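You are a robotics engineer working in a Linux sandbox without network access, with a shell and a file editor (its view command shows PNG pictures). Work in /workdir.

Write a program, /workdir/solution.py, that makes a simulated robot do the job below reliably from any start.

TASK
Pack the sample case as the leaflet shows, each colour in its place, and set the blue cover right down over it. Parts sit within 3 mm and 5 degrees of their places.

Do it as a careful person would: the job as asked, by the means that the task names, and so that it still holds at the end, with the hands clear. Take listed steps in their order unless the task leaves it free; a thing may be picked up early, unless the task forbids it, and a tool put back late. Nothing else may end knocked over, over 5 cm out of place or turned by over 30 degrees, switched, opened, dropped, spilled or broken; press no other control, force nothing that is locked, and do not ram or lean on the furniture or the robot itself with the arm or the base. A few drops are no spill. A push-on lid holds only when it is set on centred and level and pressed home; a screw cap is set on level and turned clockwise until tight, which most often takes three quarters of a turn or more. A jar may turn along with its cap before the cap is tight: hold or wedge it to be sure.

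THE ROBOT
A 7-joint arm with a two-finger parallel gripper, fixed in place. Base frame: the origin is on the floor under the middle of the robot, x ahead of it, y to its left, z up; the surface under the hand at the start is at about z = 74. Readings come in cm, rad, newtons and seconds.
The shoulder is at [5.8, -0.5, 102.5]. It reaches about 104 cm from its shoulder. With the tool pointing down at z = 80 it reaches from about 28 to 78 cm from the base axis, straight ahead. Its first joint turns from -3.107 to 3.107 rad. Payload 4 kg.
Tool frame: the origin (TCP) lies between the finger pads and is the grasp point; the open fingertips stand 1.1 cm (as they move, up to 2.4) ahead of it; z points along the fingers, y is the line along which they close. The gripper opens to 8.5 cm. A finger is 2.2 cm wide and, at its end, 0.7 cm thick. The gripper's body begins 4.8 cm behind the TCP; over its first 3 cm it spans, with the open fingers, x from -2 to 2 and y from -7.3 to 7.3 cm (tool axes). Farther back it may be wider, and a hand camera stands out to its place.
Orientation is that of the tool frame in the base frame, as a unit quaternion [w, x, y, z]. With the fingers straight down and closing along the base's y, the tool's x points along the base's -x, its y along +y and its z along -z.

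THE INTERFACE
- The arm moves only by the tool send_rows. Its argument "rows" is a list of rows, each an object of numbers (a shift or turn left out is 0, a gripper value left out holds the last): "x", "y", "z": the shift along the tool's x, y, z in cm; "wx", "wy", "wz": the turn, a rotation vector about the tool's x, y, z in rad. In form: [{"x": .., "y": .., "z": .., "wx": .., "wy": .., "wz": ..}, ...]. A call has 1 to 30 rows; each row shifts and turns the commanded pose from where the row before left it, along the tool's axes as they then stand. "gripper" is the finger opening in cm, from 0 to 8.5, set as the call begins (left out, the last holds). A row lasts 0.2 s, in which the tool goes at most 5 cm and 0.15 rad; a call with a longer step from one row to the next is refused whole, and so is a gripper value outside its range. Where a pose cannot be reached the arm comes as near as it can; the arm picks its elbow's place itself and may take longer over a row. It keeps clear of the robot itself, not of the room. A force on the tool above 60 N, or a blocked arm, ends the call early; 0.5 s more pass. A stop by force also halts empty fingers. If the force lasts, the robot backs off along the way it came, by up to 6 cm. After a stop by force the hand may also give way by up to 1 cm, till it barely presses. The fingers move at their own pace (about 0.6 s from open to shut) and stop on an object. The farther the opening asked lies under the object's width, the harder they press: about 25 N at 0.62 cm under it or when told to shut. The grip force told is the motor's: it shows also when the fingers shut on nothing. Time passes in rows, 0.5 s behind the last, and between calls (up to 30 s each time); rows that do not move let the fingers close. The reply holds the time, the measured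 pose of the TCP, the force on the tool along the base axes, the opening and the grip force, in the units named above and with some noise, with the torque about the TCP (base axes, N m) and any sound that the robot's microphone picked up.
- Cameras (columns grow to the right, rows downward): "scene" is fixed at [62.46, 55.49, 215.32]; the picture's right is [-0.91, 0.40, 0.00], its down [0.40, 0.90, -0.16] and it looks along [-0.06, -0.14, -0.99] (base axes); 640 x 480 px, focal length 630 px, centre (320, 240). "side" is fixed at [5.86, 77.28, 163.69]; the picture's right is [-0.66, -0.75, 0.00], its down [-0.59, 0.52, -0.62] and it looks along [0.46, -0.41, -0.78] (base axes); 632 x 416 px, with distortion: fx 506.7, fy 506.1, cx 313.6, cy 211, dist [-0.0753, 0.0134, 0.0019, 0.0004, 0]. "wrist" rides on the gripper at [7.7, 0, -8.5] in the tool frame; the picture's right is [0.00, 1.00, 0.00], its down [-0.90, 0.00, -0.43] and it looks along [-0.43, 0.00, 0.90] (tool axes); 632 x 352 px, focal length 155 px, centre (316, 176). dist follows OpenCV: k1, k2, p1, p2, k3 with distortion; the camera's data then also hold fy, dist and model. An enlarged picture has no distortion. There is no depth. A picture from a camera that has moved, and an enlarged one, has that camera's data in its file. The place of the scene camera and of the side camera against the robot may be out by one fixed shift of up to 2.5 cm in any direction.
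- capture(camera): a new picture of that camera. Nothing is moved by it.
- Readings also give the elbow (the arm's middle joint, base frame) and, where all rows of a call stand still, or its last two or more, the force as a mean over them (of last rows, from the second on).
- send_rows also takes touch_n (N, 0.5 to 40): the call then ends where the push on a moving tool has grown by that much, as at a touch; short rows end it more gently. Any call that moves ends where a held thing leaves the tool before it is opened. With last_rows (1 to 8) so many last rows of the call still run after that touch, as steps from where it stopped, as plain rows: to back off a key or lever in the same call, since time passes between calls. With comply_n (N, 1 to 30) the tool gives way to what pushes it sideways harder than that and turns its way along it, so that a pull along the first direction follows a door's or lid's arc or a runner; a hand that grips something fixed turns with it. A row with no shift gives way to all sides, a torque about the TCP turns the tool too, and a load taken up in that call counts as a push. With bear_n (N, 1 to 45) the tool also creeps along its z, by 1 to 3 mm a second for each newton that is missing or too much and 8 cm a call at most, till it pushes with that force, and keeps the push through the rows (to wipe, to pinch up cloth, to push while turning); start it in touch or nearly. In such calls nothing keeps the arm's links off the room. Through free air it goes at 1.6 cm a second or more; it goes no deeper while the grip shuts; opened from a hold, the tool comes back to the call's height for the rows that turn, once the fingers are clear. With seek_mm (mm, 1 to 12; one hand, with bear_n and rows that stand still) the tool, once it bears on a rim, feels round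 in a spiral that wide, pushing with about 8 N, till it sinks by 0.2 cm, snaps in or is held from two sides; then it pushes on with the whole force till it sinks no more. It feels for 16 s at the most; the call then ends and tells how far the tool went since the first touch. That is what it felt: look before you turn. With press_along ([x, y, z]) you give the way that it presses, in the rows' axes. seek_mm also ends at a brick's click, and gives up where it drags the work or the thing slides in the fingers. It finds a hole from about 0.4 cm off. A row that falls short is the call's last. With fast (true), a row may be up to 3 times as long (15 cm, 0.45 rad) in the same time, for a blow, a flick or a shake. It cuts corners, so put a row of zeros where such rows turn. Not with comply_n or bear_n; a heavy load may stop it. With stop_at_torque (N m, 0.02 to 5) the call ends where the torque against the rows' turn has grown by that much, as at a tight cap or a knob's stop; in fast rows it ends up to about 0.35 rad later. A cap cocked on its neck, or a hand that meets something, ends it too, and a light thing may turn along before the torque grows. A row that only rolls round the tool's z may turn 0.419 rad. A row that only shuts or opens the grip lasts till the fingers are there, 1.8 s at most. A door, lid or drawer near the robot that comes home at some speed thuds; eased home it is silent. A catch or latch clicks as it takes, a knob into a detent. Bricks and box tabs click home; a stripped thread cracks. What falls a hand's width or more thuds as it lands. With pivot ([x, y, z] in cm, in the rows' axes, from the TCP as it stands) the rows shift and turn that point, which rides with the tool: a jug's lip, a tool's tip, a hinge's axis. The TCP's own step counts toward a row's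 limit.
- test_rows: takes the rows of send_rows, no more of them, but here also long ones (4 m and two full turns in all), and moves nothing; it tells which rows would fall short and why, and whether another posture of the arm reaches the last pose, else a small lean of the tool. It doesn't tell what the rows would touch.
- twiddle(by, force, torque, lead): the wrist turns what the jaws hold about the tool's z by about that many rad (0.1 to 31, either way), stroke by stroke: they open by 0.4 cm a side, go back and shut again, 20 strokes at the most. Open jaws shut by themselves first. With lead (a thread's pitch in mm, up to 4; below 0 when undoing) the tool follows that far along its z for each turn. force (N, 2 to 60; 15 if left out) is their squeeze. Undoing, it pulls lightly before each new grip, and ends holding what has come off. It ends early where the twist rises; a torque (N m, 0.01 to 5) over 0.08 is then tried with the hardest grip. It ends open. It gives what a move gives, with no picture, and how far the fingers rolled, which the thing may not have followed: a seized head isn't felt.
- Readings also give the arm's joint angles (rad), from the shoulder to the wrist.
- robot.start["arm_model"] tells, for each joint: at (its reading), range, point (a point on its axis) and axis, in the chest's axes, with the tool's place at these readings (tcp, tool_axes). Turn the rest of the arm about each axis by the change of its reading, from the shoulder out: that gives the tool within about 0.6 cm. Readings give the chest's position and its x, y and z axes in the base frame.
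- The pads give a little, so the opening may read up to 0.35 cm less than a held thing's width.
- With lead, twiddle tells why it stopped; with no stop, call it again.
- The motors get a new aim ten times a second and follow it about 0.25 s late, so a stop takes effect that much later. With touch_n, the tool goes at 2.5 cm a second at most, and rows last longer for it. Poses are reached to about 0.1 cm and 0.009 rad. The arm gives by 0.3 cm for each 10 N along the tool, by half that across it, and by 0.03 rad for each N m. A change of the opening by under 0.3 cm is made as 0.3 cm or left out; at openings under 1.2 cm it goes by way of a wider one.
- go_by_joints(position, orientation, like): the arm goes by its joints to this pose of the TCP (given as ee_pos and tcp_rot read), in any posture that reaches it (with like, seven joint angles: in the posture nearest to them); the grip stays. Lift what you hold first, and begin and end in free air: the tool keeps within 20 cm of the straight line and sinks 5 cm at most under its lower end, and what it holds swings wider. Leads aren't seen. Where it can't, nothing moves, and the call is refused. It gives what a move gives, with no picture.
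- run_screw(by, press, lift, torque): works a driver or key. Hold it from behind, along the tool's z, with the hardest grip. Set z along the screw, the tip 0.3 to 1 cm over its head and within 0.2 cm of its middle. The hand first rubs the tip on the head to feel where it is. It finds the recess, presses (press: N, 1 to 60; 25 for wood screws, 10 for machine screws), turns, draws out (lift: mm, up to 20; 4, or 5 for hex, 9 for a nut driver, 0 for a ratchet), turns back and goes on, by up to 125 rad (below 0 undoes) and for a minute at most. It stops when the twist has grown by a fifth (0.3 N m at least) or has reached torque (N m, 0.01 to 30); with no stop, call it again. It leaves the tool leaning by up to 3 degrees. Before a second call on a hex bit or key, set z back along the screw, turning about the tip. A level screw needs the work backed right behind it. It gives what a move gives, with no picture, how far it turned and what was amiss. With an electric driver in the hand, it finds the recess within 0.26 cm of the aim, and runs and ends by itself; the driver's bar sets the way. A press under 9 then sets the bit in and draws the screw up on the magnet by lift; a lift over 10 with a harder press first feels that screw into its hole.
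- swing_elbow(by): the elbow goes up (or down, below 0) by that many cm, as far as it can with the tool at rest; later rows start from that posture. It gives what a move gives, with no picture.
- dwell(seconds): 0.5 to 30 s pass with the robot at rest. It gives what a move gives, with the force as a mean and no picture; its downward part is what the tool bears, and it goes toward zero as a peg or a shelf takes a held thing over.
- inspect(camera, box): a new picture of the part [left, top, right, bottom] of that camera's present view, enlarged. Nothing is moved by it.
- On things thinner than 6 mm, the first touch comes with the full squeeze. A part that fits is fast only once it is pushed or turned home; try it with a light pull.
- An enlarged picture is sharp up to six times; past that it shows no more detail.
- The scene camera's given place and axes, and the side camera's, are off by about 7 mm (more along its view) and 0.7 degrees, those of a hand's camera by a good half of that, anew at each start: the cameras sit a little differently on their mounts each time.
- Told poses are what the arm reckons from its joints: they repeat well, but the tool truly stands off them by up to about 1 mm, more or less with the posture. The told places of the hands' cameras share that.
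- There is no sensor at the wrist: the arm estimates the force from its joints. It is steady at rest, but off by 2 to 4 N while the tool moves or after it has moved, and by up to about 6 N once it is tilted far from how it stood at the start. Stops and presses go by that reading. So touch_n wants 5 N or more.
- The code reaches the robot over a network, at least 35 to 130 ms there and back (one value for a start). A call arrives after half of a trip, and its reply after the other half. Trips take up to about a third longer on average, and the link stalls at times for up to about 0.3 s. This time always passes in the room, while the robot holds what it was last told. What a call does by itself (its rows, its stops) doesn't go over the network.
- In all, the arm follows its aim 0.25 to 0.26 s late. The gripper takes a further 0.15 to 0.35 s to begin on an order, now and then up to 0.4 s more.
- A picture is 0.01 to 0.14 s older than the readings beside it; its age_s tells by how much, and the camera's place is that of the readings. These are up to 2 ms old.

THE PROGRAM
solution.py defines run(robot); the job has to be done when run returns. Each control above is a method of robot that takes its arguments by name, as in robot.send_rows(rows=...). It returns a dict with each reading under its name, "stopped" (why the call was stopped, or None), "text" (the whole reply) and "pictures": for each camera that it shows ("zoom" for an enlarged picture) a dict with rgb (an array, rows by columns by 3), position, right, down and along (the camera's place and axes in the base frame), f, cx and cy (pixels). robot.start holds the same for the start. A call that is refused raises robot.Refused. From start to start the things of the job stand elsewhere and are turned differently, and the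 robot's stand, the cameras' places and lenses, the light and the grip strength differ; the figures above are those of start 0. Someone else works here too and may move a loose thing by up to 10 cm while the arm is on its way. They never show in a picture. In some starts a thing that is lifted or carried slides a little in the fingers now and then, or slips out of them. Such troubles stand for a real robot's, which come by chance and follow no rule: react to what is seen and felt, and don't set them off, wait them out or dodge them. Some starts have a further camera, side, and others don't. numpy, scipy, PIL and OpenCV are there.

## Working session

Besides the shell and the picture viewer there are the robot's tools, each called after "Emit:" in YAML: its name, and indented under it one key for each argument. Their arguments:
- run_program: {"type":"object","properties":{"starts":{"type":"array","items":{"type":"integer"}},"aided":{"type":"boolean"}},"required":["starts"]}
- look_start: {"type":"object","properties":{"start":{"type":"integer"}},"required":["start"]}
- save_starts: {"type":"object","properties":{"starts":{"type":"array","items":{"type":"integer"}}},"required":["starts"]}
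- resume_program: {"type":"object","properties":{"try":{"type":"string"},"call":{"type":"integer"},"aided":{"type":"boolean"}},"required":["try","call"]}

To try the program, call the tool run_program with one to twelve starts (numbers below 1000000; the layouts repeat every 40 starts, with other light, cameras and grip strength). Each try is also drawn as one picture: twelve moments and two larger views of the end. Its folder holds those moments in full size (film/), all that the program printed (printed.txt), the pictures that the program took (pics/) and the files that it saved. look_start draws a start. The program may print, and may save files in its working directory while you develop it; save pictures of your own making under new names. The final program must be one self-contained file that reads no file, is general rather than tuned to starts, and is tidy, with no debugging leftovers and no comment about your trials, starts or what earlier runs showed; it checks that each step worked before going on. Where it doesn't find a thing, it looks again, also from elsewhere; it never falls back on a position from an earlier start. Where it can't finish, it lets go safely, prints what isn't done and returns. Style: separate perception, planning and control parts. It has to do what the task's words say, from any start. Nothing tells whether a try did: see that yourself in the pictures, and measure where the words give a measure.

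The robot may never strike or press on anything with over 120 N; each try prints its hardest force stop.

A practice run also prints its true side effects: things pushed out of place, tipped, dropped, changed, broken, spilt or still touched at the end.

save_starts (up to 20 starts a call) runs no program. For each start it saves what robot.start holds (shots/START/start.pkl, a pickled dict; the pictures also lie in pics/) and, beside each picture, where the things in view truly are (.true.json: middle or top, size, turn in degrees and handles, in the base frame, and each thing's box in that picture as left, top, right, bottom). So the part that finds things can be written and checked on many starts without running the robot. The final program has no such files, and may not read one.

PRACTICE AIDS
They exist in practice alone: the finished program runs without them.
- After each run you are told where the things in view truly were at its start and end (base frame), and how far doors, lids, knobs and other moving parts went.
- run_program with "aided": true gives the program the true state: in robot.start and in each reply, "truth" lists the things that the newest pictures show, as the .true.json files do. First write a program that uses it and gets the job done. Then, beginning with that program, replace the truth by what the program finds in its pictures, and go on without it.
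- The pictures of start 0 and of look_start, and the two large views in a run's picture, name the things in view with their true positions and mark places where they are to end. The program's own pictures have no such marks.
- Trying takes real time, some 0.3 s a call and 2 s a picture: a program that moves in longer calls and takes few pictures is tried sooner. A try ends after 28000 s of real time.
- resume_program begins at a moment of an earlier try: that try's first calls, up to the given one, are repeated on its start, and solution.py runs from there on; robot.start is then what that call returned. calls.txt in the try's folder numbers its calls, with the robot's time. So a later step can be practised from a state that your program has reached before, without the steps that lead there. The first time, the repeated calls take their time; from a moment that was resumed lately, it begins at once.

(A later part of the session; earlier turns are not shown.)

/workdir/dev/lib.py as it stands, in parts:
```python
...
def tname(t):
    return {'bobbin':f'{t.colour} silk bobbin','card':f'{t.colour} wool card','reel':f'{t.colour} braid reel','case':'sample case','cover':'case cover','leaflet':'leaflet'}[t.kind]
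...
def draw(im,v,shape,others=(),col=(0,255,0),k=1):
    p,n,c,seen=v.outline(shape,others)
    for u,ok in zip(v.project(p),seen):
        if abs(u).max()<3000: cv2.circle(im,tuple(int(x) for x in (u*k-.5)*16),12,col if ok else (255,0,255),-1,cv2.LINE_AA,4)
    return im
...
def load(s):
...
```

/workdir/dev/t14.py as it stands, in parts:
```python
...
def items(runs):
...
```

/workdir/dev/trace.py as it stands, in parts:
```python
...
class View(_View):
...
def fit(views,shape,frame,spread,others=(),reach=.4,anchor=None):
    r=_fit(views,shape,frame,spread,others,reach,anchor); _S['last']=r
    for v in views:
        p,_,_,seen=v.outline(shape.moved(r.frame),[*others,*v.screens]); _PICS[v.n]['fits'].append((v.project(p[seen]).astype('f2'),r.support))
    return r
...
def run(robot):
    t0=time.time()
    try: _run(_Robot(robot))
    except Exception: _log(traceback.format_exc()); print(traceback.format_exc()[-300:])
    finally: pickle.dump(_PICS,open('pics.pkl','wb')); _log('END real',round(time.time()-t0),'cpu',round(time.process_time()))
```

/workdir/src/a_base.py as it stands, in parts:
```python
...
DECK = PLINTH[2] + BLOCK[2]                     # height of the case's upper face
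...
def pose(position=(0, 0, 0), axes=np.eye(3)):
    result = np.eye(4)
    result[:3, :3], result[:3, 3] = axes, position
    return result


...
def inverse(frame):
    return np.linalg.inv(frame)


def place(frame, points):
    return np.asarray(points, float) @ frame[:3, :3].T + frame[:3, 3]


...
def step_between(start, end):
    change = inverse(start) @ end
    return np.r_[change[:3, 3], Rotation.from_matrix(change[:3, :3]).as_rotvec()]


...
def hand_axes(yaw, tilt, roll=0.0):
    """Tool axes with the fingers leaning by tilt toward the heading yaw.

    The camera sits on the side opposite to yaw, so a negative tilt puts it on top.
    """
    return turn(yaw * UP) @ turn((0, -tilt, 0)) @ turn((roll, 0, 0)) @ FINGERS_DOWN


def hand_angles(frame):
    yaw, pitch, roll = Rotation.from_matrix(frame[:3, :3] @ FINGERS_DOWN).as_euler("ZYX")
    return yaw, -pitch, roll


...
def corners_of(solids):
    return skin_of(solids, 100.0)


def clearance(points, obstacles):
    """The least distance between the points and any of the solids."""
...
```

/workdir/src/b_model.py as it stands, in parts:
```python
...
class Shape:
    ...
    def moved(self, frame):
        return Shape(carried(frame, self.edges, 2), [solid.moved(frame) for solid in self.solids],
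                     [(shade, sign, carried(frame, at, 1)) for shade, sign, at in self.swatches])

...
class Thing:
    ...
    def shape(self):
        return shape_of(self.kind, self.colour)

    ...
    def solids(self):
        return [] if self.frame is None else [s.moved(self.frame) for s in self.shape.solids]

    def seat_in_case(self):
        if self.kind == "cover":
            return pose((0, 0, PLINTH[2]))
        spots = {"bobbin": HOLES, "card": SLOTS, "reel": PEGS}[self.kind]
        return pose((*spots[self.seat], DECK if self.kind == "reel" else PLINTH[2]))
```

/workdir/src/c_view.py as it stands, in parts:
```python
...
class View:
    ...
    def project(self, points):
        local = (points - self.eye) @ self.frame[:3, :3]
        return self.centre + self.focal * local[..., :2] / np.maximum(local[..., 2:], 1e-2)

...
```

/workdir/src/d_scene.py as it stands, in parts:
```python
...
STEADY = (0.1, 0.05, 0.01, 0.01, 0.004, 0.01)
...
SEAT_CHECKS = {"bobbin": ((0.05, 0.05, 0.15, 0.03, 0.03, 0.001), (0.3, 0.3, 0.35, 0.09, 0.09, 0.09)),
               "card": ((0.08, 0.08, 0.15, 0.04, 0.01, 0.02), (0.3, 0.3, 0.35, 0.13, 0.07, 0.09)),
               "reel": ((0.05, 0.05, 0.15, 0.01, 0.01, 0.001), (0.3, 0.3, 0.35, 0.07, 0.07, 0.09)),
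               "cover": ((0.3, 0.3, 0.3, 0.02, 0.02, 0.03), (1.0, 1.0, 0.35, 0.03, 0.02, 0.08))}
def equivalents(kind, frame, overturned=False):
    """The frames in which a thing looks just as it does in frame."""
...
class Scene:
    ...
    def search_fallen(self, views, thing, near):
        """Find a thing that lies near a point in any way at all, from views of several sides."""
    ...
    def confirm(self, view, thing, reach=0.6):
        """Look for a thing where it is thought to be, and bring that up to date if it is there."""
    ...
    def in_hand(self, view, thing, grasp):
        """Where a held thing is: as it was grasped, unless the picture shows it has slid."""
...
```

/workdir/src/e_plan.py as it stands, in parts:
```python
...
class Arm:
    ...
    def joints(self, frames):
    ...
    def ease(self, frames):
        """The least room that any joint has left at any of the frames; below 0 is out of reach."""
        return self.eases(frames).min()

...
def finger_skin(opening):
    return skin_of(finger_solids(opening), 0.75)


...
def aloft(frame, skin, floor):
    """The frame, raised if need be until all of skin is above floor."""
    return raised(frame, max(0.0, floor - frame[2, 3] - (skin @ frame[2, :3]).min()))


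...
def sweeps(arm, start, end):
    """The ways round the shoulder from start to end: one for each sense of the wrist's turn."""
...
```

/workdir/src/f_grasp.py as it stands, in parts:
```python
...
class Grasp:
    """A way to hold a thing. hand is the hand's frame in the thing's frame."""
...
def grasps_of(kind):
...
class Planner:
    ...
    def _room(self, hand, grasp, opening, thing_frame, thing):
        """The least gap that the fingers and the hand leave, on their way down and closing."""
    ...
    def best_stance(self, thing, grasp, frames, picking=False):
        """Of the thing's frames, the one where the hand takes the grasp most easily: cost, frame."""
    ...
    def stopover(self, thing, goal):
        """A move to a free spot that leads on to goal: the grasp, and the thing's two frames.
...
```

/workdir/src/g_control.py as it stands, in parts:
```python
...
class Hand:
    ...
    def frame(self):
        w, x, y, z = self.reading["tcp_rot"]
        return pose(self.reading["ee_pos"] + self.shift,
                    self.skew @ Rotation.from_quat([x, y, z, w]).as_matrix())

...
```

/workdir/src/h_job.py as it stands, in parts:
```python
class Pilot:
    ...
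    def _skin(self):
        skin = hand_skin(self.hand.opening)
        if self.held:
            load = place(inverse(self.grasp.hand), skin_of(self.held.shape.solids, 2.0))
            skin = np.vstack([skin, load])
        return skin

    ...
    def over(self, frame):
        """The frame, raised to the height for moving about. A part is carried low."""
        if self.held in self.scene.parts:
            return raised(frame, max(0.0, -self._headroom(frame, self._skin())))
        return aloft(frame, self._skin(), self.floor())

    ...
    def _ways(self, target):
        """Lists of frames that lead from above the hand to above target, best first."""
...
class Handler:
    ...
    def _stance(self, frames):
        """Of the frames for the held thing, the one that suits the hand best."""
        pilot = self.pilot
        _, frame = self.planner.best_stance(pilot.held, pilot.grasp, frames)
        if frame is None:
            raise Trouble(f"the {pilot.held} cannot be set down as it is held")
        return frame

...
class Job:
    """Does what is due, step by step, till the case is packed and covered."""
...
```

```bash
cd /workdir && cat > dev/moves.py <<'EOF'
# which things truly moved before they were first handled
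import sys,pickle,numpy as np
for r in sys.argv[1:]:
    P=pickle.load(open(r+'/pics.pkl','rb')); last={}; T=open(r+'/trace.txt').read().split('\n'); first={}; n=0; when={}; t=0
    for l in T:
        if l.startswith('    #'): t=l.split()[1]+' '+l.split(' at ')[1].split(']')[0]
        if l.startswith('  picture'): n=int(l.split()[1]); when[n]=t
        if l.startswith('TAKE'): first.setdefault(l[5:].strip(),n+1)
    for n,p in enumerate(P):
        for k,t in p['truth'].items():
            c=np.array(t['centre']); w=k.split(); name='cover' if k=='case cover' else w[0]+' '+w[-1]
            if k in last and n<=first.get(name,999) and np.abs(c-last[k][0]).max()>.45:
                print(r[-10:],k,'pic',last[k][1],when[last[k][1]],'->',n,when[n],last[k][0],c,last[k][2],t['yaw'],'held',p['held'] and p['held'][0])
            last[k]=(c,n,t['yaw'])
EOF
python3 dev/moves.py runs/018_start* runs/017_start* runs/016_start* | cut -c1-230; sed -n '56,86p' runs/018_start7/trace.txt | cut -c1-170
```

```text
018_start5 case cover pic 16 t106.2 [73.6  25.98 85.53 -> 17 t111.0 [52.22 56.41 85.43 [68.1 53.  78.6] [67.3 47.  78.6] -85.0 -85.0 held None
018_start5 case cover pic 17 t111.0 [52.22 56.41 85.43 -> 18 t123.6 [72.53 22.23 86.29 [67.3 47.  78.6] [67.6 46.1 78.6] -85.0 -85.0 held yellow bobbin
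018_start6 sample case pic 96 t851.9 [51.71 21.57 82.42 -> 97 t879.1 [51.6  21.63 82.91 [54.5 22.2 76.5] [54.3 21.7 76.5] -82.0 -81.0 held green reel
018_start6 case cover pic 106 t961.8 [46.57  3.94 92.57 -> 107 t974.8 [57.98 59.78 86.05 [57.8 60.7 78.6] [50.7 56.4 78.6] -78.0 -77.0 held None
018_start6 sample case pic 119 t1071.7 [53.88 21.99 87.   -> 120 t1092.2 [30.71 15.66 92.3  [54.  21.8 76.5] [54.8 22.  76.5] -80.0 -80.0 held cover
018_start7 case cover pic 13 t91.3 [68.65  7.93 85.34 -> 14 t108.4 [45.1  40.27 81.23 [64.5 44.2 78.6] [64.1 45.9 78.6] 180.0 173.0 held blue bobbin
018_start9 sample ledger pic 50 t419.4 [73.36 -6.61 90.21 -> 51 t422.8 [ 73.32 -15.87  87.28 [101.  -35.8  77.8] [101.  -36.5  75.3] -87.0 -92.0 held None
018_start9 sample ledger pic 51 t422.8 [ 73.32 -15.87  87.28 -> 53 t443.9 [78.44 -8.16 85.93 [101.  -36.5  75.3] [101.  -35.8  77.8] -92.0 -87.0 held None
018_start9 sample ledger pic 53 t443.9 [78.44 -8.16 85.93 -> 90 t766.5 [ 77.07 -13.65  84.91 [101.  -35.8  77.8] [101.  -36.5  75.3] -87.0 -92.0 held None
  picture 13 zoom 2.3
  confirm blue bobbin  sup 0.88 view 1.00 col 0.98 [ 0.107  0.074 -0.003  0.    -0.     0.022] truth-err [0.058 0.095 0.042] tilt 0
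    #43 t92.2 rows 1  at [68.8   7.68 85.38] err [ 0.046 -0.011 -0.018  0.003  0.003 -0.003] F [-1.7 -0.3  1. ] w 4.58 
    #44 t94.2 rows 7 {'touch_n': 12} at [68.77  7.71 82.1 ] err [ 0.016  0.019 -0.083  0.003  0.003 -0.003] F [-0.7 -1.9  2.3] w 4.58 
    #45 t97.0 rows 11 {'touch_n': 10} at [68.74  7.68 79.08] err [-0.014 -0.011 -0.023 -0.001 -0.001  0.003] F [ 0.5 -1.5  1. ] w 4.58 
    #46 t98.9 rows 1 {'gripper': 0.0} at [68.78  7.7  79.11] err [ 0.032  0.013  0.016 -0.001 -0.001  0.002] F [ 0.6 -1.5  2.4] w 2.55 
INSERT case
    #48 t100.0 rows 2  at [68.76  7.71 79.98] err [ 0.012  0.023  0.086  0.    -0.003  0.002] F [ 0.  -1.2 -0.5] w 2.55 
DROP blue bobbin from [68.8  7.7 74.9]
    #49 t101.2 rows 3 {'gripper': 3.4499999999999997} at [68.78  7.73 81.15] err [ 0.032  0.043  0.036  0.    -0.003  0.002] F [ 0.4 -0.5 -0.5] w 3.43 
    #50 t102.4 rows 1 {'gripper': 0.0} at [68.78  7.72 81.14] err [ 0.032  0.033  0.026  0.    -0.003  0.002] F [ 0.6 -0.5 -0.7] w 2.55 
TROUBLE what the fingers held has slipped out
FREE_HAND
SET_DOWN
    #53 t108.4 rows 17  at [45.1  40.27 81.23] err [ 0.051  0.075  0.117 -0.001 -0.001  0.007] F [-0.1 -1.3  5.3] w 2.55 
  picture 14 zoom 5.4
  in_hand blue bobbin sup 0.48 view 0.57 col 0.93 [-1.532 -0.013 -1.784  0.003  0.33  -0.002] truth-err [-0.395  0.351  0.003] tilt 22 0.2s
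    #55 t109.9 rows 3 {'touch_n': 10} at [45.57 40.69 81.89] err [-0.052 -0.022 -0.12   0.004 -0.004 -0.002] F [-0.1 -0.7 -0.2] w 2.55 
    #56 t113.0 rows 13 {'touch_n': 7} at [45.62 40.69 81.09] err [-0.002 -0.022  0.38  -0.    -0.001 -0.003] F [ 0.2 -1.2  1.5] w 2.55 stopped in row 12: the force on the
LET_GO
    #57 t114.1 rows 1 {'gripper': 3.3} at [45.62 40.68 81.08] err [ 0.004 -0.029 -0.01  -0.    -0.001 -0.003] F [ 0.1 -1.   0.7] w 3.29 
    #58 t116.1 rows 7  at [45.63 40.65 85.93] err [ 0.014 -0.059  0.064  0.001 -0.003 -0.004] F [-1.5 -0.2 -0.5] w 3.29 
PLAN blue bobbin cost 0.00 (array([0, -0, 0])) [0. 0. 4.] w2.6 0.3s
TAKE blue bobbin
    #59 t117.6 rows 1 {'gripper': 4.6} at [45.62 40.63 85.88] err [-0.001 -0.056 -0.011  0.    -0.002 -0.002] F [-1.3 -0.2 -0.5] w 4.69 
    #61 t119.3 rows 5  at [44.97 40.14 85.37] err [-0.062 -0.017  0.001  0.    -0.001  0.001] F [ 0.9 -0.2 -1. ] w 4.69 
  picture 15 zoom 2.3
  confirm green bobbin  sup 0.86 view 0.80 col 0.88 [-0.065 -0.105 -0.001 -0.    -0.     0.054] truth-err [-0.076 -0.003  0.034] tilt 0
  confirm blue bobbin FAIL sup 0.17 view 1.00 col 0.43  truth-err [-0.762  0.562  0.124] tilt 0
  search blue bobbin sup 0.91 view 1.00 col 1.00 truth-err [-0.029  0.05   0.038] tilt 0 0.2s
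TROUBLE the blue bobbin has moved
```

```bash
cd /workdir/dev && cat > rep.py <<'EOF'
# rebuild the program's state at a saved picture
from mock import *
def state(run,n):
    P=pickle.load(open(f'/workdir/runs/{run}/pics.pkl','rb')); p=P[n]; s=int(run.split('start')[1])%40
    def view(n):
        q=P[n]; pic=dict(q['pic']); pic['rgb']=cv2.imdecode(pic['rgb'],1); return View(pic,q['mount'],q['opening'])
    st=pickle.load(open(f'/workdir/shots/{s}/start.pkl','rb'))
    J=Job(type('R',(),dict(start=st,Refused=KeyError))); J.hand.J=J; sc=J.scene; sc.table=p['table']
    known={(k,c):(f,seat,packed) for k,c,f,seat,packed in p['things']}
    for t in sc.things:
        t.frame,t.seat,t.packed=known.get((t.kind,t.colour),(None,None,False)); t.lost=t.frame is None
    v=view(n); J.hand.aim=v.hand; J.hand.op=p['opening']; J.hand.rows=1
    sc.area=ConvexHull(np.vstack([f[:2,3]+d for k,c,f,*_ in P[13]['things'] if f is not None for d in ((3,3),(-3,-3),(3,-3),(-3,3))])).equations
    if p['held']: J.pilot.held=next(t for t in sc.things if str(t)==p['held'][0]); J.pilot.grasp=Grasp(**p['held'][1])
    return J,sc,view,P
def thing(sc,name): return next(t for t in sc.things if str(t)==name)
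EOF
cat > t18.py <<'EOF'
from rep import *
J,sc,view,P=state('018_start3',23); p=J.pilot; th=p.held
goal=J.handler._stance(equivalents(th.kind,sc.case.frame@th.seat_in_case())); t=p.over(goal@p.grasp.hand)
print(J.hand.aim[:3,3],np.degrees(hand_angles(J.hand.aim)),J.hand.arm.joints(J.hand.aim)); print(t[:3,3],np.degrees(hand_angles(t)),J.hand.arm.joints(t))
skin,floor=p._skin(),p.floor(); a,b=(aloft(f,skin,floor) for f in (J.hand.aim,t))
for w in sweeps(J.hand.arm,a,b): print(J.hand.arm.joints([a,*w])[:8]); break
print(clearance(place(b,skin),sc.solids(th)),clearance(place(a,skin),sc.solids(th)),len(list(p._ways(t))))
EOF
python3 t18.py
```

```text
[69.685 25.963 86.337] [-111.331  -54.971    0.2  ] [[ 0.044  0.927  0.     1.493 -1.401  0.861  2.225]]
[76.469 27.825 86.268] [-111.194  -54.809   -0.001] [[ 0.069  1.053  0.     1.173 -1.251  0.894  1.972]]
[[ 0.044  0.871  0.     1.485 -1.347  0.874  2.142]
 [ 0.053  0.911  0.     1.385 -1.302  0.883  2.064]
 [ 0.061  0.955  0.     1.279 -1.256  0.896  1.984]
 [ 0.069  1.003  0.     1.164 -1.207  0.914  1.901]]
4.516391132889715 5.971407343646598 10
```

```bash
cd /workdir && cat > dev/hist.py <<'EOF'
import sys,pickle
P=pickle.load(open(f'/workdir/runs/{sys.argv[1]}/pics.pkl','rb')); last=None
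for n,p in enumerate(P):
    t=next((t for k,t in p['truth'].items() if all(w in k for w in sys.argv[2].split())),None)
    if t and (t['centre'],t['tilt'],t['yaw'])!=last: last=(t['centre'],t['tilt'],t['yaw']); print(n,*last,p['held'] and p['held'][0],end=' | ')
print()
EOF
python3 dev/hist.py 018_start9 "brown card"; grep -n -E "PLAN (brown|cream)" runs/018_start9/trace.txt | head -3; sed -n '/^PLAN brown/,/^PLAN cream/p' runs/018_start9/trace.txt | head -36 | tail -24 | cut -c1-190; sed -n '650,670p' runs/018_start9/trace.txt | grep -v '^    #' | cut -c1-170
```

```text
0 [56.2, -1.5, 77.3] 0 -90.0 None | 60 [56.6, 24.9, 84.0] 0 -55.0 brown card | 61 [56.6, 25.0, 83.4] 19 -55.0 brown card | 62 [56.6, 24.9, 79.3] 19 -55.0 brown card | 63 [56.5, 25.0, 83.4] 19 -55.0 brown card | 64 [56.1, 25.4, 84.8] 19 -55.0 brown card | 65 [56.1, 25.4, 80.6] 19 -54.0 brown card | 66 [56.2, 25.1, 78.6] 18 -55.0 None | 108 [56.0, 25.0, 78.6] 19 -56.0 None | 
392:PLAN brown card cost 0.00 (array([0, -0, 0])) [0.  0.  4.7] w0.7 0.2s
447:PLAN cream card cost 0.00 (array([0, -0, 0])) [0.  0.  4.7] w0.7 0.3s
661:PLAN brown card cost 3.00 (array([90, -0, 0])) [0.  0.  4.5] w5.0 0.4s
    #310 t529.1 rows 9 {'touch_n': 10} at [56.22 -1.61 80.72] err [-0.002 -0.072 -0.075  0.005  0.003  0.004] F [-0.7  0.9  1.3] w 2.32 
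    #311 t530.3 rows 1 {'gripper': 0.0} at [56.23 -1.61 80.75] err [ 0.009 -0.043 -0.015 -0.001 -0.008 -0.006] F [-1.   1.6  1.5] w 0.64 
INSERT case
    #313 t532.2 rows 5  at [56.27 -1.56 82.77] err [ 0.049  0.007  0.016 -0.001 -0.008 -0.006] F [-1.  -0.5 -1.3] w 0.64 
    #314 t535.0 rows 11  at [56.63 24.84 87.5 ] err [-0.011  0.039 -0.11  -0.002  0.001  0.004] F [ 0.9 -0.2 -0.1] w 0.64 
  picture 60 zoom 1.5
  in_hand brown card sup 0.87 view 0.59 col 0.75 [ 0.574 -0.003  0.859  0.    -0.335  0.001] truth-err [ 0.178 -0.323  0.799] tilt 0 0.1s
  confirm case  sup 0.82 view 0.82 col 0.89 [ 0.021  0.013  0.024 -0.    -0.     0.002] truth-err [-0.088 -0.004  0.073] tilt 0
    #317 t537.2 rows 5  at [55.97 25.8  86.63] err [ 0.017  0.027 -0.057 -0.001  0.002 -0.002] F [-0.8 -0.2 -0.6] w 0.64 
  picture 61 zoom 1.5
  in_hand brown card sup 0.83 view 0.59 col 0.75 [-0.008  0.002 -0.    -0.    -0.    -0.   ] truth-err [ 0.031 -0.123  0.788] tilt 19 0.0s
  confirm case  sup 0.82 view 0.89 col 0.78 [ 0.002 -0.001  0.003 -0.     0.    -0.002] truth-err [-0.087 -0.006  0.077] tilt 0
    #320 t538.7 rows 2  at [56.02 25.8  86.74] err [0.05  0.019 0.053 0.002 0.002 0.001] F [-0.5 -0.2  0.1] w 0.64 
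    #321 t541.2 rows 9 {'touch_n': 12} at [55.97 25.72 82.49] err [ 0.    -0.061  0.001 -0.004 -0.005  0.001] F [0.3 0.3 1.9] w 0.64 
  picture 62 zoom 3.5
  in_hand brown card sup 0.78 view 0.59 col 0.72 [ 0.02  -0.023  0.001  0.001  0.001  0.001] truth-err [ 0.031 -0.101  0.815] tilt 19 0.0s
  refine case  sup 0.74 view 0.32 col 0.85 [-0.029 -0.025 -0.007  0.    -0.     0.001] truth-err [-0.124  0.004  0.07 ] tilt 0
    #323 t542.3 rows 1  at [55.99 25.73 82.25] err [ 0.067 -0.023  0.017  0.001  0.002  0.   ] F [ 0.3 -0.1  0. ] w 0.64 
    #324 t545.0 rows 20 {'touch_n': 8} at [55.89 25.78 81.87] err [-0.033  0.027  1.587 -0.006 -0.002 -0.003] F [ 0.4 -1.4  0.3] w 0.64 stopped in row 10: the force on the tool changed by as
    #325 t562.3 rows 3 {'bear_n': 8, 'seek_mm': 2} at [55.89 25.79 81.85] err [-0.055  0.044 -0.019  0.002 -0.008 -0.009] F [ 0.1 -2.   7.3] w 0.64 
    #327 t564.6 rows 7  at [55.71 25.8  86.16] err [-0.18   0.01  -0.522 -0.004  0.012  0.009] F [-0.2  0.7  0.1] w 0.64 
    #328 t565.6 rows 2  at [55.91 25.79 86.66] err [-0.013  0.037 -0.022  0.006 -0.001 -0.001] F [-0.3  0.3 -0.7] w 0.64 
  picture 63 zoom 1.5
  in_hand brown card sup 0.88 view 0.64 col 0.66 [-0.614  0.051 -1.342  0.002  0.001 -0.002] truth-err [ 0.355 -0.625 -0.546] tilt 19 0.1s
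  seated brown card False sup 0.47 view 0.75 col 0.95 [-0.    -0.    -0.013 -0.    -0.001  3.137] truth-err [ 0.193 -0.437 -0.535] tilt 18
  seated pink card True sup 0.87 view 0.74 col 0.94 [-0.07  -0.049 -0.106 -0.008  0.013  3.135] truth-err [-0.133 -0.067 -0.013] tilt 0
  seated cream card True sup 0.73 view 0.73 col 0.82 [ 0.064  0.214  0.03  -0.009  0.116 -3.139] truth-err [-0.206 -0.292  0.106] tilt 5
  seated red reel True sup 0.89 view 0.81 col 0.98 [-0.04  -0.017 -0.016  0.004 -0.002 -2.356] truth-err [-0.015 -0.093  0.085] tilt 0
  seated green reel True sup 0.89 view 0.82 col 0.88 [ 0.025  0.007 -0.03  -0.001 -0.002 -2.618] truth-err [-0.072 -0.049  0.064] tilt 0
FIND_AGAIN brown card
    swing [ 47.97   20.516 108.047] [0.445, 0.25, -0.005, 1.471, 0.0, 1.25, 0.002]
  picture 96 zoom 2.1
  confirm brown card  sup 0.72 view 0.79 col 0.92 [ 0.016  0.108  0.003  0.029  0.001 -0.018] truth-err [ 0.161 -0.437 -0.533] tilt 18
PLAN brown card cost 3.00 (array([90, -0, 0])) [0.  0.  4.5] w5.0 0.4s
TAKE brown card
  picture 97 zoom 2.2
  confirm case  sup 0.75 view 0.74 col 0.71 [ 0.037 -0.021  0.03   0.001  0.001 -0.   ] truth-err [-0.028 -0.19   0.118] tilt 0
  confirm brown card FAIL sup 0.47 view 0.71 col 0.71  truth-err [ 0.161 -0.437 -0.533] tilt 18
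  search brown card FAIL  0.6s
TROUBLE the brown card has moved
FIND_AGAIN brown card
```

```bash
cd /workdir/dev && cat > t19.py <<'EOF'
from rep import *
ims=[]
for run,n in (('018_start9',60),('017_start4',56)):
    J,sc,view,P=state(run,n); p=J.pilot; th=p.held; v=view(n); exp=v.hand@inverse(p.grasp.hand)
    pads=pose(place(exp,p.grasp.contact),v.hand[:3,:3]); level=pose(pads[:3,3],hand_axes(hand_angles(pads)[0],0))
    st=fit([v],th.shape,exp,STEADY,(),.25,level); r=sc.in_hand(v,th,p.grasp); print(st.support,r.support)
    px=v.project(corners_of([s.moved(exp) for s in th.shape.solids])); c=px.mean(0).astype(int); h=int(np.ptp(px[:,1])*.75); k=420/(2*h)
    for f in (None,st.frame,r.frame):
        im=cv2.resize(img(v),None,fx=k,fy=k,interpolation=cv2.INTER_CUBIC)
        if f is not None: draw(im,v,th.shape.moved(f),v.screens,k=k)
        im=cv2.getRectSubPix(im,(200,420),tuple(float(x) for x in c*k)); ims.append(im)
cv2.imwrite('out/a.png',np.hstack(ims)[...,::-1])
EOF
python3 t19.py
```

```text
0.6222222222222222 0.8695652173913043
0.7555555555555555 0.8888888888888888
```

View /workdir/dev/out/a.png

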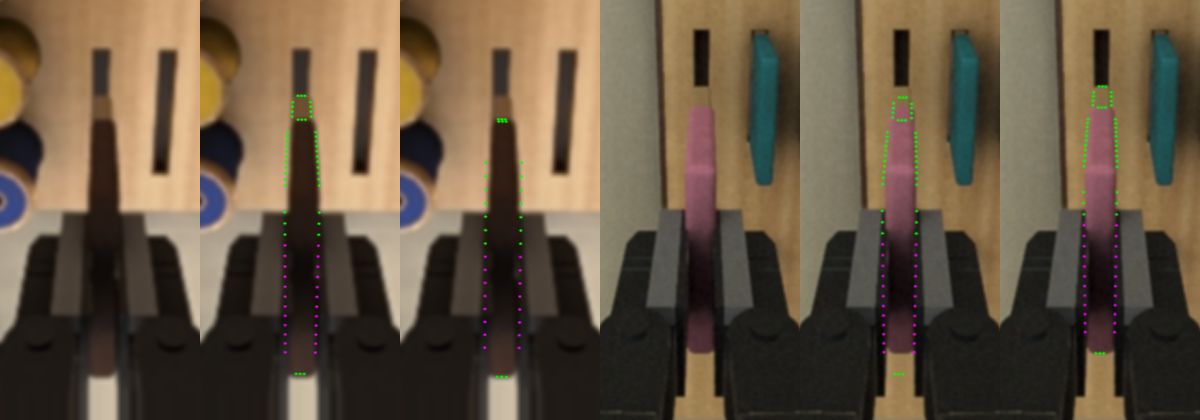

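```bash
cd /workdir && cat > dev/tilts.py <<'EOF'
# true tilts and offsets of packed cards, per run, over time
import sys,pickle,numpy as np
for r in sys.argv[1:]:
    P=pickle.load(open(r+'/pics.pkl','rb')); out={}
    for n,p in enumerate(P):
        case=p['truth'].get('sample case')
        for k,c,f,seat,packed in p['things']:
            t=p['truth'].get(f'{c} wool card')
            if k=='card' and packed and t and case:
                a=np.radians(case['yaw']); d=np.subtract(t['centre'],case['centre']); x,y=d[0]*np.cos(a)+d[1]*np.sin(a)+8,-d[0]*np.sin(a)+d[1]*np.cos(a)-1.2+2.4*seat
                L=out.setdefault(c,[])
                if not L or L[-1][0]!=t['tilt']: L.append((t['tilt'],f'{y:.2f}'))
    print(r[-10:],{c:' '.join(f'{a}({b})' for a,b in L) for c,L in out.items()})
EOF
python3 dev/tilts.py runs/01[678]_start*
```

```text
016_start0 {'brown': '0(0.09)', 'cream': '0(0.14) 4(-0.08)', 'teal': '0(-0.07)', 'pink': '0(0.06)'}
016_start1 {'brown': '0(0.03)', 'cream': '1(0.05) 0(0.05)', 'teal': '0(-0.05)', 'pink': '0(0.00)'}
016_start2 {'brown': '0(0.12)'}
017_start1 {}
017_start2 {'brown': '0(0.12)', 'cream': '0(0.12)', 'teal': '0(0.01) 1(0.01) 0(0.01)', 'pink': '0(0.01)'}
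017_start4 {'brown': '1(0.20) 0(0.10)', 'cream': '1(0.10) 4(0.20) 3(0.20) 0(-0.00)', 'teal': '0(0.10)', 'pink': '0(0.10)'}
018_start3 {}
018_start5 {'brown': '0(0.04) 4(0.14)', 'cream': '1(-0.09) 4(0.23)', 'teal': '0(0.13)', 'pink': '0(0.00)'}
018_start6 {'brown': '0(-0.10) 1(0.08) 5(-0.20)', 'cream': '0(-0.00) 1(0.10) 0(-0.00) 4(-0.22) 5(-0.10) 0(0.03) 4(-0.24) 5(-0.24)', 'pink': '0(0.10) 5(-0.12)'}
018_start7 {'brown': '0(0.03)', 'cream': '0(0.03)', 'teal': '1(0.01) 0(0.01)', 'pink': '0(-0.01)'}
018_start8 {'brown': '1(0.21) 0(0.11)', 'cream': '1(0.10) 0(0.10) 5(-0.10)', 'teal': '0(0.20)', 'pink': '0(0.08)'}
018_start9 {'brown': '18(-0.09)', 'cream': '0(-0.06) 5(0.16)', 'teal': '0(-0.02)', 'pink': '0(-0.06)'}
```

```bash
cd /workdir && cat > dev/tilts2.py <<'EOF'
import sys,pickle,numpy as np
for r in sys.argv[1:]:
    P=pickle.load(open(r+'/pics.pkl','rb')); T=open(r+'/trace.txt').read().split('\n'); idx={int(l.split()[1]):i for i,l in enumerate(T) if l.startswith('  picture')}; last={}
    for n,p in enumerate(P):
        for k,c,f,seat,packed in p['things']:
            t=p['truth'].get(f'{c} wool card')
            if k=='card' and packed and t:
                if c in last and (t['tilt']>=3)!=(last[c][1]>=3):
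                    seg=T[idx[last[c][0]]:idx[n]]
                    print(r[-10:],c,last[c][1],'->',t['tilt'],'pics',last[c][0],n,'held',P[last[c][0]]['held'] and P[last[c][0]]['held'][0],[w for w in ('seek_mm','LET_GO','DROP','force on the') if any(w in l for l in seg)])
                last[c]=(n,t['tilt'])
EOF
python3 dev/tilts2.py runs/01[678]_start*
```

```text
016_start0 cream 0 -> 4 pics 61 62 held pink card ['seek_mm', 'LET_GO', 'force on the']
017_start4 cream 1 -> 4 pics 53 54 held teal card ['seek_mm', 'LET_GO', 'force on the']
017_start4 cream 3 -> 0 pics 69 74 held None ['LET_GO']
018_start5 brown 0 -> 4 pics 48 49 held cream card ['LET_GO']
018_start5 cream 1 -> 4 pics 52 53 held teal card ['LET_GO']
018_start6 cream 0 -> 4 pics 63 64 held green reel ['seek_mm', 'force on the']
018_start6 brown 1 -> 5 pics 66 67 held green reel ['seek_mm', 'force on the']
018_start6 pink 0 -> 5 pics 66 67 held green reel ['seek_mm', 'force on the']
018_start6 cream 5 -> 0 pics 96 97 held green reel ['seek_mm', 'force on the']
018_start6 cream 0 -> 4 pics 99 100 held green reel ['seek_mm', 'force on the']
018_start8 cream 0 -> 5 pics 78 79 held None ['LET_GO', 'DROP']
018_start9 cream 0 -> 5 pics 73 74 held teal card ['LET_GO']
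```

```bash
cd /workdir/dev && cat > t20.py <<'EOF'
# seat checks on saved pictures, against the truth
from rep import *
import re
R={}
for run in sys.argv[1:] or ['017_start2','017_start4','018_start5','018_start6','018_start7','018_start8','018_start9']:
    T=open(f'/workdir/runs/{run}/trace.txt').read().split('\n'); seen=[]
    for i,l in enumerate(T):
        if l.startswith('CHECK_PACKED'):
            ns=[int(x.split()[1]) for x in T[i:i+14] if x.startswith('  picture')][:2]
            if sum('seated' in x for x in T[i:i+18])>3: seen.append(ns)
    for ns in seen[:2]:
        J,sc,view,P=state(run,ns[1]); V=[view(n) for n in ns]
        for v in V: sc.confirm(v,sc.case)
        out=[]
        for th in sc.parts:
            tr=P[ns[1]]['truth'].get(tname(th))
            if not th.packed or not tr: continue
            seat=sc.case.frame@th.seat_in_case(); r=fit(V,th.shape,seat,SEAT_CHECKS[th.kind][0],sc.solids(th),.5); e=step_between(seat,r.frame)
            R.setdefault(th.kind,[]).append([r.support,r.colour,*np.abs(e[:3])])
            if th.kind=='card': out.append(f"{th.colour[:2]} {tr['tilt']}:{np.degrees(e[3]):.1f} s{r.support:.2f}")
        print(run,out)
for k,a in R.items(): print(k,'min',np.min(a,0)[:2],'p10',np.percentile(a,10,0)[:2],'max',np.max(a,0)[2:])
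EOF
python3 t20.py
```

```text
017_start2 ['te 0:-0.5 s0.97', 'br 0:-0.1 s0.97', 'pi 0:-1.0 s0.91', 'cr 0:-0.5 s0.99']
017_start2 ['te 0:-0.7 s0.97', 'br 0:-0.3 s0.96', 'pi 0:-0.7 s0.84', 'cr 0:-0.6 s0.96']
017_start4 ['te 0:-0.4 s1.00', 'br 0:-0.7 s0.93', 'pi 0:-1.8 s0.95', 'cr 3:-4.7 s0.96']
017_start4 ['te 0:-0.6 s0.97', 'br 0:-0.4 s0.94', 'pi 0:-1.6 s0.91', 'cr 0:0.1 s0.94']
018_start5 ['te 0:0.6 s0.98', 'br 4:-3.8 s0.97', 'pi 0:0.2 s0.72', 'cr 4:-4.7 s1.00']
018_start5 ['te 0:0.8 s0.99', 'br 4:-3.8 s0.98', 'pi 0:0.0 s0.72', 'cr 4:-4.4 s0.98']
018_start6 ['br 5:4.6 s0.98', 'pi 5:4.6 s0.72', 'cr 4:4.5 s0.88']
018_start6 ['br 5:5.1 s0.96', 'pi 5:5.5 s0.64', 'cr 4:4.7 s0.91']
018_start7 ['te 0:-0.8 s1.00', 'br 0:-0.6 s1.00', 'pi 0:-1.1 s0.97', 'cr 0:0.0 s0.96']
018_start7 ['te 0:-0.7 s0.97', 'br 0:-0.3 s1.00', 'pi 0:-0.6 s0.92', 'cr 0:0.1 s0.98']
018_start8 ['te 0:0.2 s0.94', 'br 0:-0.0 s0.95', 'pi 0:-0.1 s0.72', 'cr 0:-0.2 s0.96']
018_start8 ['te 0:-0.0 s0.98', 'br 0:0.0 s0.98', 'pi 0:-1.4 s0.79', 'cr 5:-1.4 s0.68']
018_start9 ['te 0:-0.8 s0.99', 'br 18:4.5 s0.45', 'pi 0:-0.5 s0.87', 'cr 5:4.2 s0.73']
018_start9 ['te 0:-0.5 s0.99', 'pi 0:-0.0 s0.82', 'cr 5:3.9 s0.74']
bobbin min [0.625 0.729] p10 [0.702 0.835] max [0.049 0.049 0.18 ]
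card min [0.45  0.418] p10 [0.716 0.679] max [0.094 0.213 0.312]
reel min [0.882 0.884] p10 [0.887 0.924] max [0.076 0.044 0.14 ]
```

```bash
cd /workdir && sed -n '764,782p' runs/018_start9/trace.txt | cut -c1-200; python3 dev/hist.py 018_start9 "cover" | cut -c1-600; sed -n '818,862p' runs/018_start6/trace.txt | grep -v "picture" | cut -c1-200 | tail -26
```

```text
  picture 111 zoom 1.9
  fallen cover sup 0.98 view 0.96 col 0.94 truth-err [-0.074 -0.102  0.004] tilt 18 lean 0.31 4.4s
STOPOVER cover cost 0.70 (array([0, -20, 0])) [0.   0.   8.45] w1.8 [56.173 51.67  74.048] 0.0 0.8s
TAKE cover
    #560 t897.7 rows 1 {'gripper': 4.2} at [41.09 45.26 96.98] err [-0.019 -0.036  0.038  0.     0.001 -0.001] F [-0.1 -1.1  1.5] w 4.28 
    #562 t903.1 rows 23  at [57.69 40.43 90.49] err [ 0.008  0.084 -0.053  0.    -0.001  0.003] F [ 0.  0. -1.] w 4.28 
  picture 112 zoom 1.2
  confirm cover  sup 1.00 view 0.67 col 0.96 [ 0.002  0.026 -0.024 -0.    -0.    -0.   ] truth-err [-0.045 -0.102 -0.018] tilt 18
    #564 t904.1 rows 1  at [57.73 40.34 90.49] err [ 0.02  -0.011 -0.002 -0.    -0.001 -0.001] F [ 0.5  0.1 -1.4] w 4.28 
    #565 t905.2 rows 2 {'touch_n': 12} at [57.71 40.35 91.32] err [ 0.    -0.001 -0.013 -0.    -0.001  0.002] F [-0.3  0.8 -0.2] w 4.28 
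    #566 t908.4 rows 13 {'touch_n': 10} at [57.74 40.36 87.7 ] err [ 0.03   0.009  0.057 -0.    -0.001  0.002] F [0.  0.8 0.4] w 4.28 
    #567 t909.7 rows 1 {'gripper': 0.0} at [57.74 40.36 87.68] err [ 0.018  0.005  0.014 -0.    -0.    -0.002] F [-0.1  0.3  0.2] w 1.79 
SET_DOWN
TROUBLE what the fingers held has slipped out
FREE_HAND
LET_GO
    #571 t915.0 rows 1 {'gripper': 3.2} at [57.65 40.43 95.2 ] err [-0.05  0.    0.01  0.    0.   -0.  ] F [ 0.1  0.9 -0.3] w 3.2 
    #572 t916.9 rows 6  at [57.67 40.42 98.08] err [-0.03  -0.01  -0.065  0.     0.    -0.   ] F [-0.8 -0.1 -0.4] w 3.2 
FIND_AGAIN cover
0 [61.4, 51.6, 78.6] 0 101.0 None | 108 [58.1, 39.4, 82.2] 18 108.0 None | 
    #614 t1046.1 rows 1 {'gripper': 4.2} at [46.52  4.06 92.49] err [ 0.018  0.013 -0.025 -0.001 -0.003 -0.   ] F [ 1.   1.5 -1.6] w 4.22 
    #616 t1048.3 rows 8  at [ 46.46   4.1  108.06] err [-0.042  0.053  0.026 -0.002 -0.004 -0.001] F [ 1.6  0.8 -1.4] w 4.22 
    swing [ 34.489  19.222 108.091] [0.503, 0.087, -0.093, 1.658, 0.005, 1.398, 1.161]
    #618 t1056.7 rows 12  at [34.59 19.26 85.34] err [ 0.061  0.046 -0.094  0.001 -0.001 -0.001] F [ 0.4  1.2 -0.2] w 4.22 
  confirm cover  sup 0.89 view 0.60 col 0.96 [-0.065  0.073 -0.011  0.     0.     0.   ] truth-err [-0.019 -0.007  0.03 ] tilt 0
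    #620 t1057.5 rows 1  at [34.67 19.27 85.31] err [ 0.088 -0.023 -0.046  0.001 -0.001  0.002] F [ 0.   0.  -0.3] w 4.22 
    #621 t1058.5 rows 2 {'touch_n': 12} at [34.54 19.35 86.17] err [-0.042  0.057 -0.045  0.001 -0.003  0.002] F [ 1.   0.7 -0.7] w 4.22 
    #622 t1060.8 rows 9 {'touch_n': 10} at [34.58 19.36 83.75] err [-0.002  0.067 -0.032  0.001 -0.001  0.002] F [ 0.9 -0.2  0. ] w 4.22 
    #623 t1062.5 rows 1 {'gripper': 0.0} at [34.57 19.35 83.75] err [-0.011  0.03  -0.019  0.    -0.     0.001] F [ 0.2  0.6 -0.6] w 1.79 
INSERT case
    #625 t1065.0 rows 9  at [34.59 19.34 92.26] err [ 0.009  0.02  -0.002  0.    -0.     0.001] F [ 1.   0.4 -3.4] w 1.79 
    #626 t1066.1 rows 3  at [30.63 15.66 92.33] err [-0.046 -0.009 -0.043  0.001 -0.004  0.001] F [ 0.1  0.4 -3.2] w 1.79 
  in_hand cover sup 0.90 view 0.46 col 0.96 [ 0.043 -0.046 -0.002 -0.005  0.    -0.002] truth-err [-0.151 -0.02   0.023] tilt 1 0.0s
  confirm case  sup 0.86 view 0.89 col 0.85 [-0.024  0.036 -0.053 -0.     0.    -0.003] truth-err [-0.118 -0.01   0.008] tilt 0
    #629 t1069.0 rows 10  at [53.94 21.83 92.33] err [ 0.055 -0.12  -0.041 -0.005  0.004  0.   ] F [-0.5  0.1 -2.8] w 1.79 
    #630 t1071.7 rows 11 {'touch_n': 12} at [53.88 21.99 87.  ] err [-0.005  0.04   0.075  0.005  0.003  0.   ] F [-0.6 -0.3 -0.3] w 1.79 
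  in_hand cover sup 1.00 view 0.46 col 0.99 [ 0.028  0.022 -0.012  0.004 -0.003 -0.002] truth-err [-0.162 -0.029  0.052] tilt 0 0.0s
    #632 t1072.6 rows 1  at [53.88 21.94 86.8 ] err [-0.019 -0.01   0.114 -0.     0.005 -0.002] F [-2.4  0.4 -1.7] w 1.79 
    #633 t1074.3 rows 20 {'touch_n': 8} at [53.84 21.9  86.57] err [-0.059 -0.05   1.834 -0.     0.005 -0.002] F [-0.3 -0.3 -1.7] w 1.79 stopped in row 6: the force on the tool changed by as much as w
    #634 t1087.4 rows 3 {'bear_n': 8, 'seek_mm': 2} at [53.74 21.86 85.86] err [-0.152 -0.087 -0.71   0.008 -0.018 -0.018] F [-0.5 -0.3 -0.6] w 1.79 stopped in row 3: it sank and bears again, or is he
    #636 t1089.7 rows 8  at [53.8  21.87 92.42] err [ 0.06   0.01   0.014  0.     0.    -0.   ] F [-0.6  0.3 -2.6] w 1.79 
    #637 t1092.2 rows 10  at [30.71 15.66 92.3 ] err [-0.007 -0.079 -0.082  0.001  0.003 -0.002] F [ 1.  -0.3 -2.5] w 1.79 
  in_hand cover sup 0.96 view 0.43 col 0.98 [0.082 0.039 0.301 0.004 0.001 0.005] truth-err [-0.146 -0.107  0.002] tilt 0 0.1s
  confirm case  sup 0.83 view 0.89 col 0.86 [-0.011  0.762 -0.033 -0.     0.     0.002] truth-err [-0.17  -0.062 -0.029] tilt 0
TROUBLE the cover cannot be set down as it is held
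FREE_HAND
```

View /workdir/runs/018_start9/film.png

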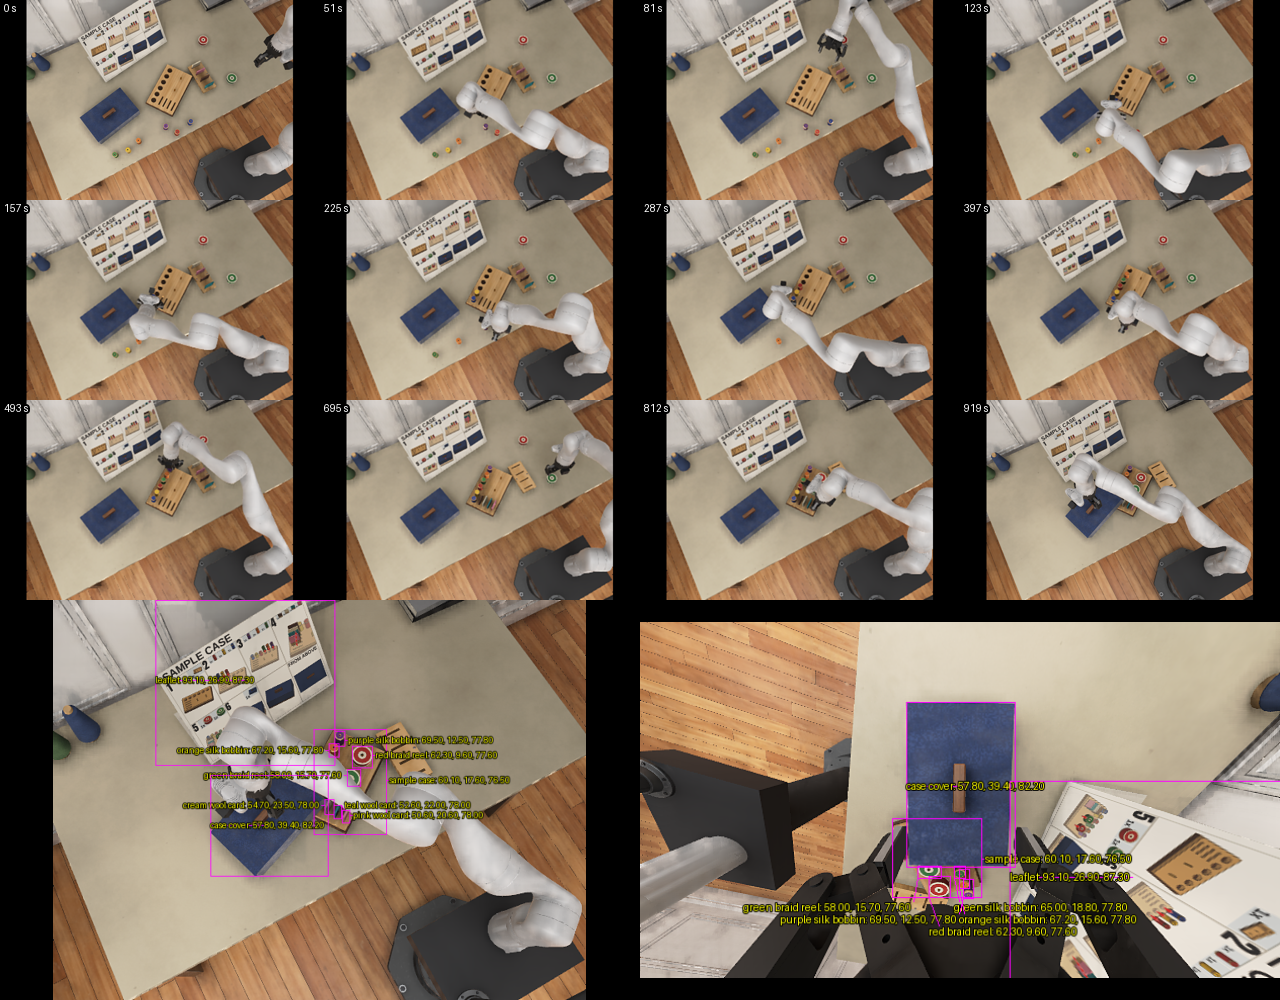

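```bash
cd /workdir/dev && sed -n '350,369p' ../runs/018_start6/trace.txt | grep -E "picture|fallen" | cut -c1-150; python3 hist.py 018_start6 "teal card" | cut -c1-400; cat > t21.py <<'EOF'
from rep import *
J,sc,view,P=state('018_start6',55)
ims=[cv2.resize(img(view(n)),None,fx=.8,fy=.8) for n in (53,54)]
cv2.imwrite('out/a.png',np.hstack(ims)[...,::-1])
EOF
python3 t21.py
```

```text
  picture 51 zoom 2.0
  picture 52 zoom 2.6
  picture 53 zoom 2.8
  picture 54 zoom 2.8
  fallen teal card sup 0.89 view 0.89 col 1.00 truth-err [-0.089 -0.075  0.064] tilt 90 lean 1.54 4.1s
0 [46.7, -1.5, 77.3] 0 -90.0 None | 51 [50.2, 20.5, 76.9] 90 23.0 None | 62 [49.9, 20.9, 76.9] 90 17.0 green reel | 64 [49.8, 20.3, 76.9] 90 16.0 green reel | 67 [49.5, 20.1, 76.9] 90 16.0 green reel | 87 [49.2, 20.1, 76.9] 90 16.0 green reel | 89 [48.9, 19.8, 76.9] 90 15.0 green reel | 91 [48.8, 19.4, 76.9] 90 16.0 green reel | 95 [48.3, 19.6, 76.9] 90 10.0 green reel | 97 [48.2, 19.0, 76.9] 90 1
```

View /workdir/dev/out/a.png

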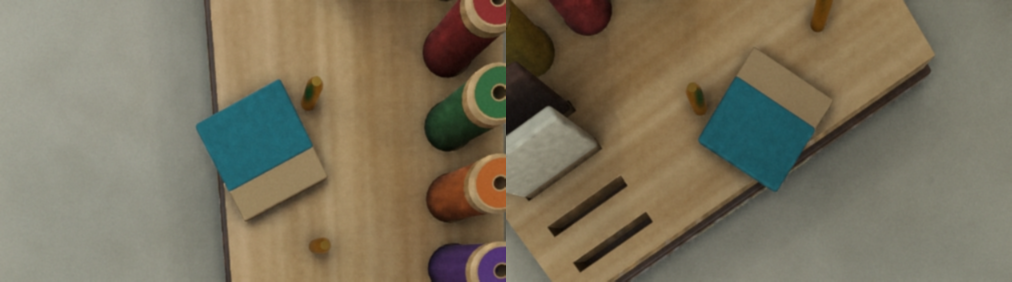

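```bash
cd /workdir/dev && cat > t21.py <<'EOF'
from rep import *
J,sc,view,P=state('018_start6',54); th=thing(sc,'teal card'); th.lost=True
V=[view(n) for n in (52,53,54)]; r=sc.search_fallen(V,th,np.array([50.2,20.5,77])); print(r.support,th.frame[:3],sc.case.frame[:3,3])
pl=J.planner; fr=equivalents('card',th.frame,True)
for g in grasps_of('card'):
    for f in fr:
        h=f@g.hand
        if h[2,2]<-.95 and g.cost>7: print(g.width,g.contact,round(g.cost,1),'ease %.2f room %.2f'%(pl.arm.ease(h),pl._room(h,g,g.approach,f,th)),'tipz %.2f'%(place(h,finger_skin(g.width))[:,2].min()-sc.table-DECK),pl.best_stance(th,g,[f],True)[0])
try: print(pl.stopover(th,sc.case.frame@th.seat_in_case())[2])
except Trouble as e: print(e)
EOF
python3 t21.py | cut -c1-140 | head -40
```

```text
0.8926829268292683 [[-0.917  0.007 -0.399 51.231]
 [-0.399 -0.046  0.916 17.855]
 [-0.012  0.999  0.045 76.836]] [55.643 23.082 74.068]
5.0 [0.  0.  3.3] 8.0 ease 0.52 room -0.66 tipz -0.12 inf
5.0 [0.  0.  3.3] 8.0 ease 0.44 room -0.35 tipz 0.16 inf
5.0 [0.  0.  3.3] 8.0 ease 0.50 room -0.37 tipz -0.02 inf
5.0 [0.  0.  3.3] 8.0 ease 0.50 room -0.37 tipz -0.02 inf
5.0 [0.  0.  3.3] 8.0 ease 0.44 room -0.35 tipz 0.16 inf
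5.0 [0.  0.  3.3] 8.0 ease 0.52 room -0.66 tipz -0.12 inf
5.0 [0.  0.  5.1] 8.3 ease 0.51 room -0.41 tipz -0.04 inf
5.0 [0.  0.  5.1] 8.3 ease 0.44 room -0.35 tipz 0.24 inf
5.0 [0.  0.  5.1] 8.3 ease 0.52 room -0.33 tipz 0.06 inf
5.0 [0.  0.  5.1] 8.3 ease 0.52 room -0.33 tipz 0.06 inf
5.0 [0.  0.  5.1] 8.3 ease 0.44 room -0.35 tipz 0.24 inf
5.0 [0.  0.  5.1] 8.3 ease 0.51 room -0.41 tipz -0.04 inf
5.0 [0.  0.  0.8] 8.7 ease 0.54 room -1.25 tipz -0.23 inf
5.0 [0.  0.  0.8] 8.7 ease 0.44 room -0.41 tipz 0.05 inf
5.0 [0.  0.  0.8] 8.7 ease 0.48 room -0.93 tipz -0.14 inf
5.0 [0.  0.  0.8] 8.7 ease 0.48 room -0.93 tipz -0.14 inf
5.0 [0.  0.  0.8] 8.7 ease 0.44 room -0.41 tipz 0.05 inf
5.0 [0.  0.  0.8] 8.7 ease 0.54 room -1.25 tipz -0.23 inf
5.6 [0.  0.  2.8] 9.0 ease -0.23 room -0.38 tipz 0.06 inf
5.6 [0.  0.  2.8] 9.0 ease -0.09 room -1.22 tipz -0.22 inf
5.6 [0.  0.  2.8] 9.0 ease -0.25 room -1.14 tipz -0.20 inf
5.6 [0.  0.  2.8] 9.0 ease -0.23 room -0.38 tipz 0.06 inf
5.6 [0.  0.  2.8] 9.0 ease -0.09 room -1.22 tipz -0.22 inf
5.6 [0.  0.  2.8] 9.0 ease -0.25 room -1.14 tipz -0.20 inf
5.6 [-2.   0.   2.8] 9.6 ease -0.23 room -0.30 tipz 0.08 inf
5.6 [2.  0.  2.8] 9.6 ease -0.22 room -0.46 tipz 0.03 inf
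5.6 [-2.   0.   2.8] 9.6 ease -0.13 room -1.14 tipz -0.20 inf
5.6 [2.  0.  2.8] 9.6 ease -0.07 room -1.30 tipz -0.25 inf
5.6 [-2.   0.   2.8] 9.6 ease -0.25 room -1.22 tipz -0.22 inf
5.6 [2.  0.  2.8] 9.6 ease -0.26 room -1.06 tipz -0.17 inf
5.6 [-2.   0.   2.8] 9.6 ease -0.22 room -0.46 tipz 0.03 inf
5.6 [2.  0.  2.8] 9.6 ease -0.23 room -0.30 tipz 0.08 inf
5.6 [-2.   0.   2.8] 9.6 ease -0.07 room -1.30 tipz -0.25 inf
5.6 [2.  0.  2.8] 9.6 ease -0.13 room -1.14 tipz -0.20 inf
5.6 [-2.   0.   2.8] 9.6 ease -0.26 room -1.06 tipz -0.17 inf
5.6 [2.  0.  2.8] 9.6 ease -0.25 room -1.22 tipz -0.22 inf
the teal card is out of reach
```

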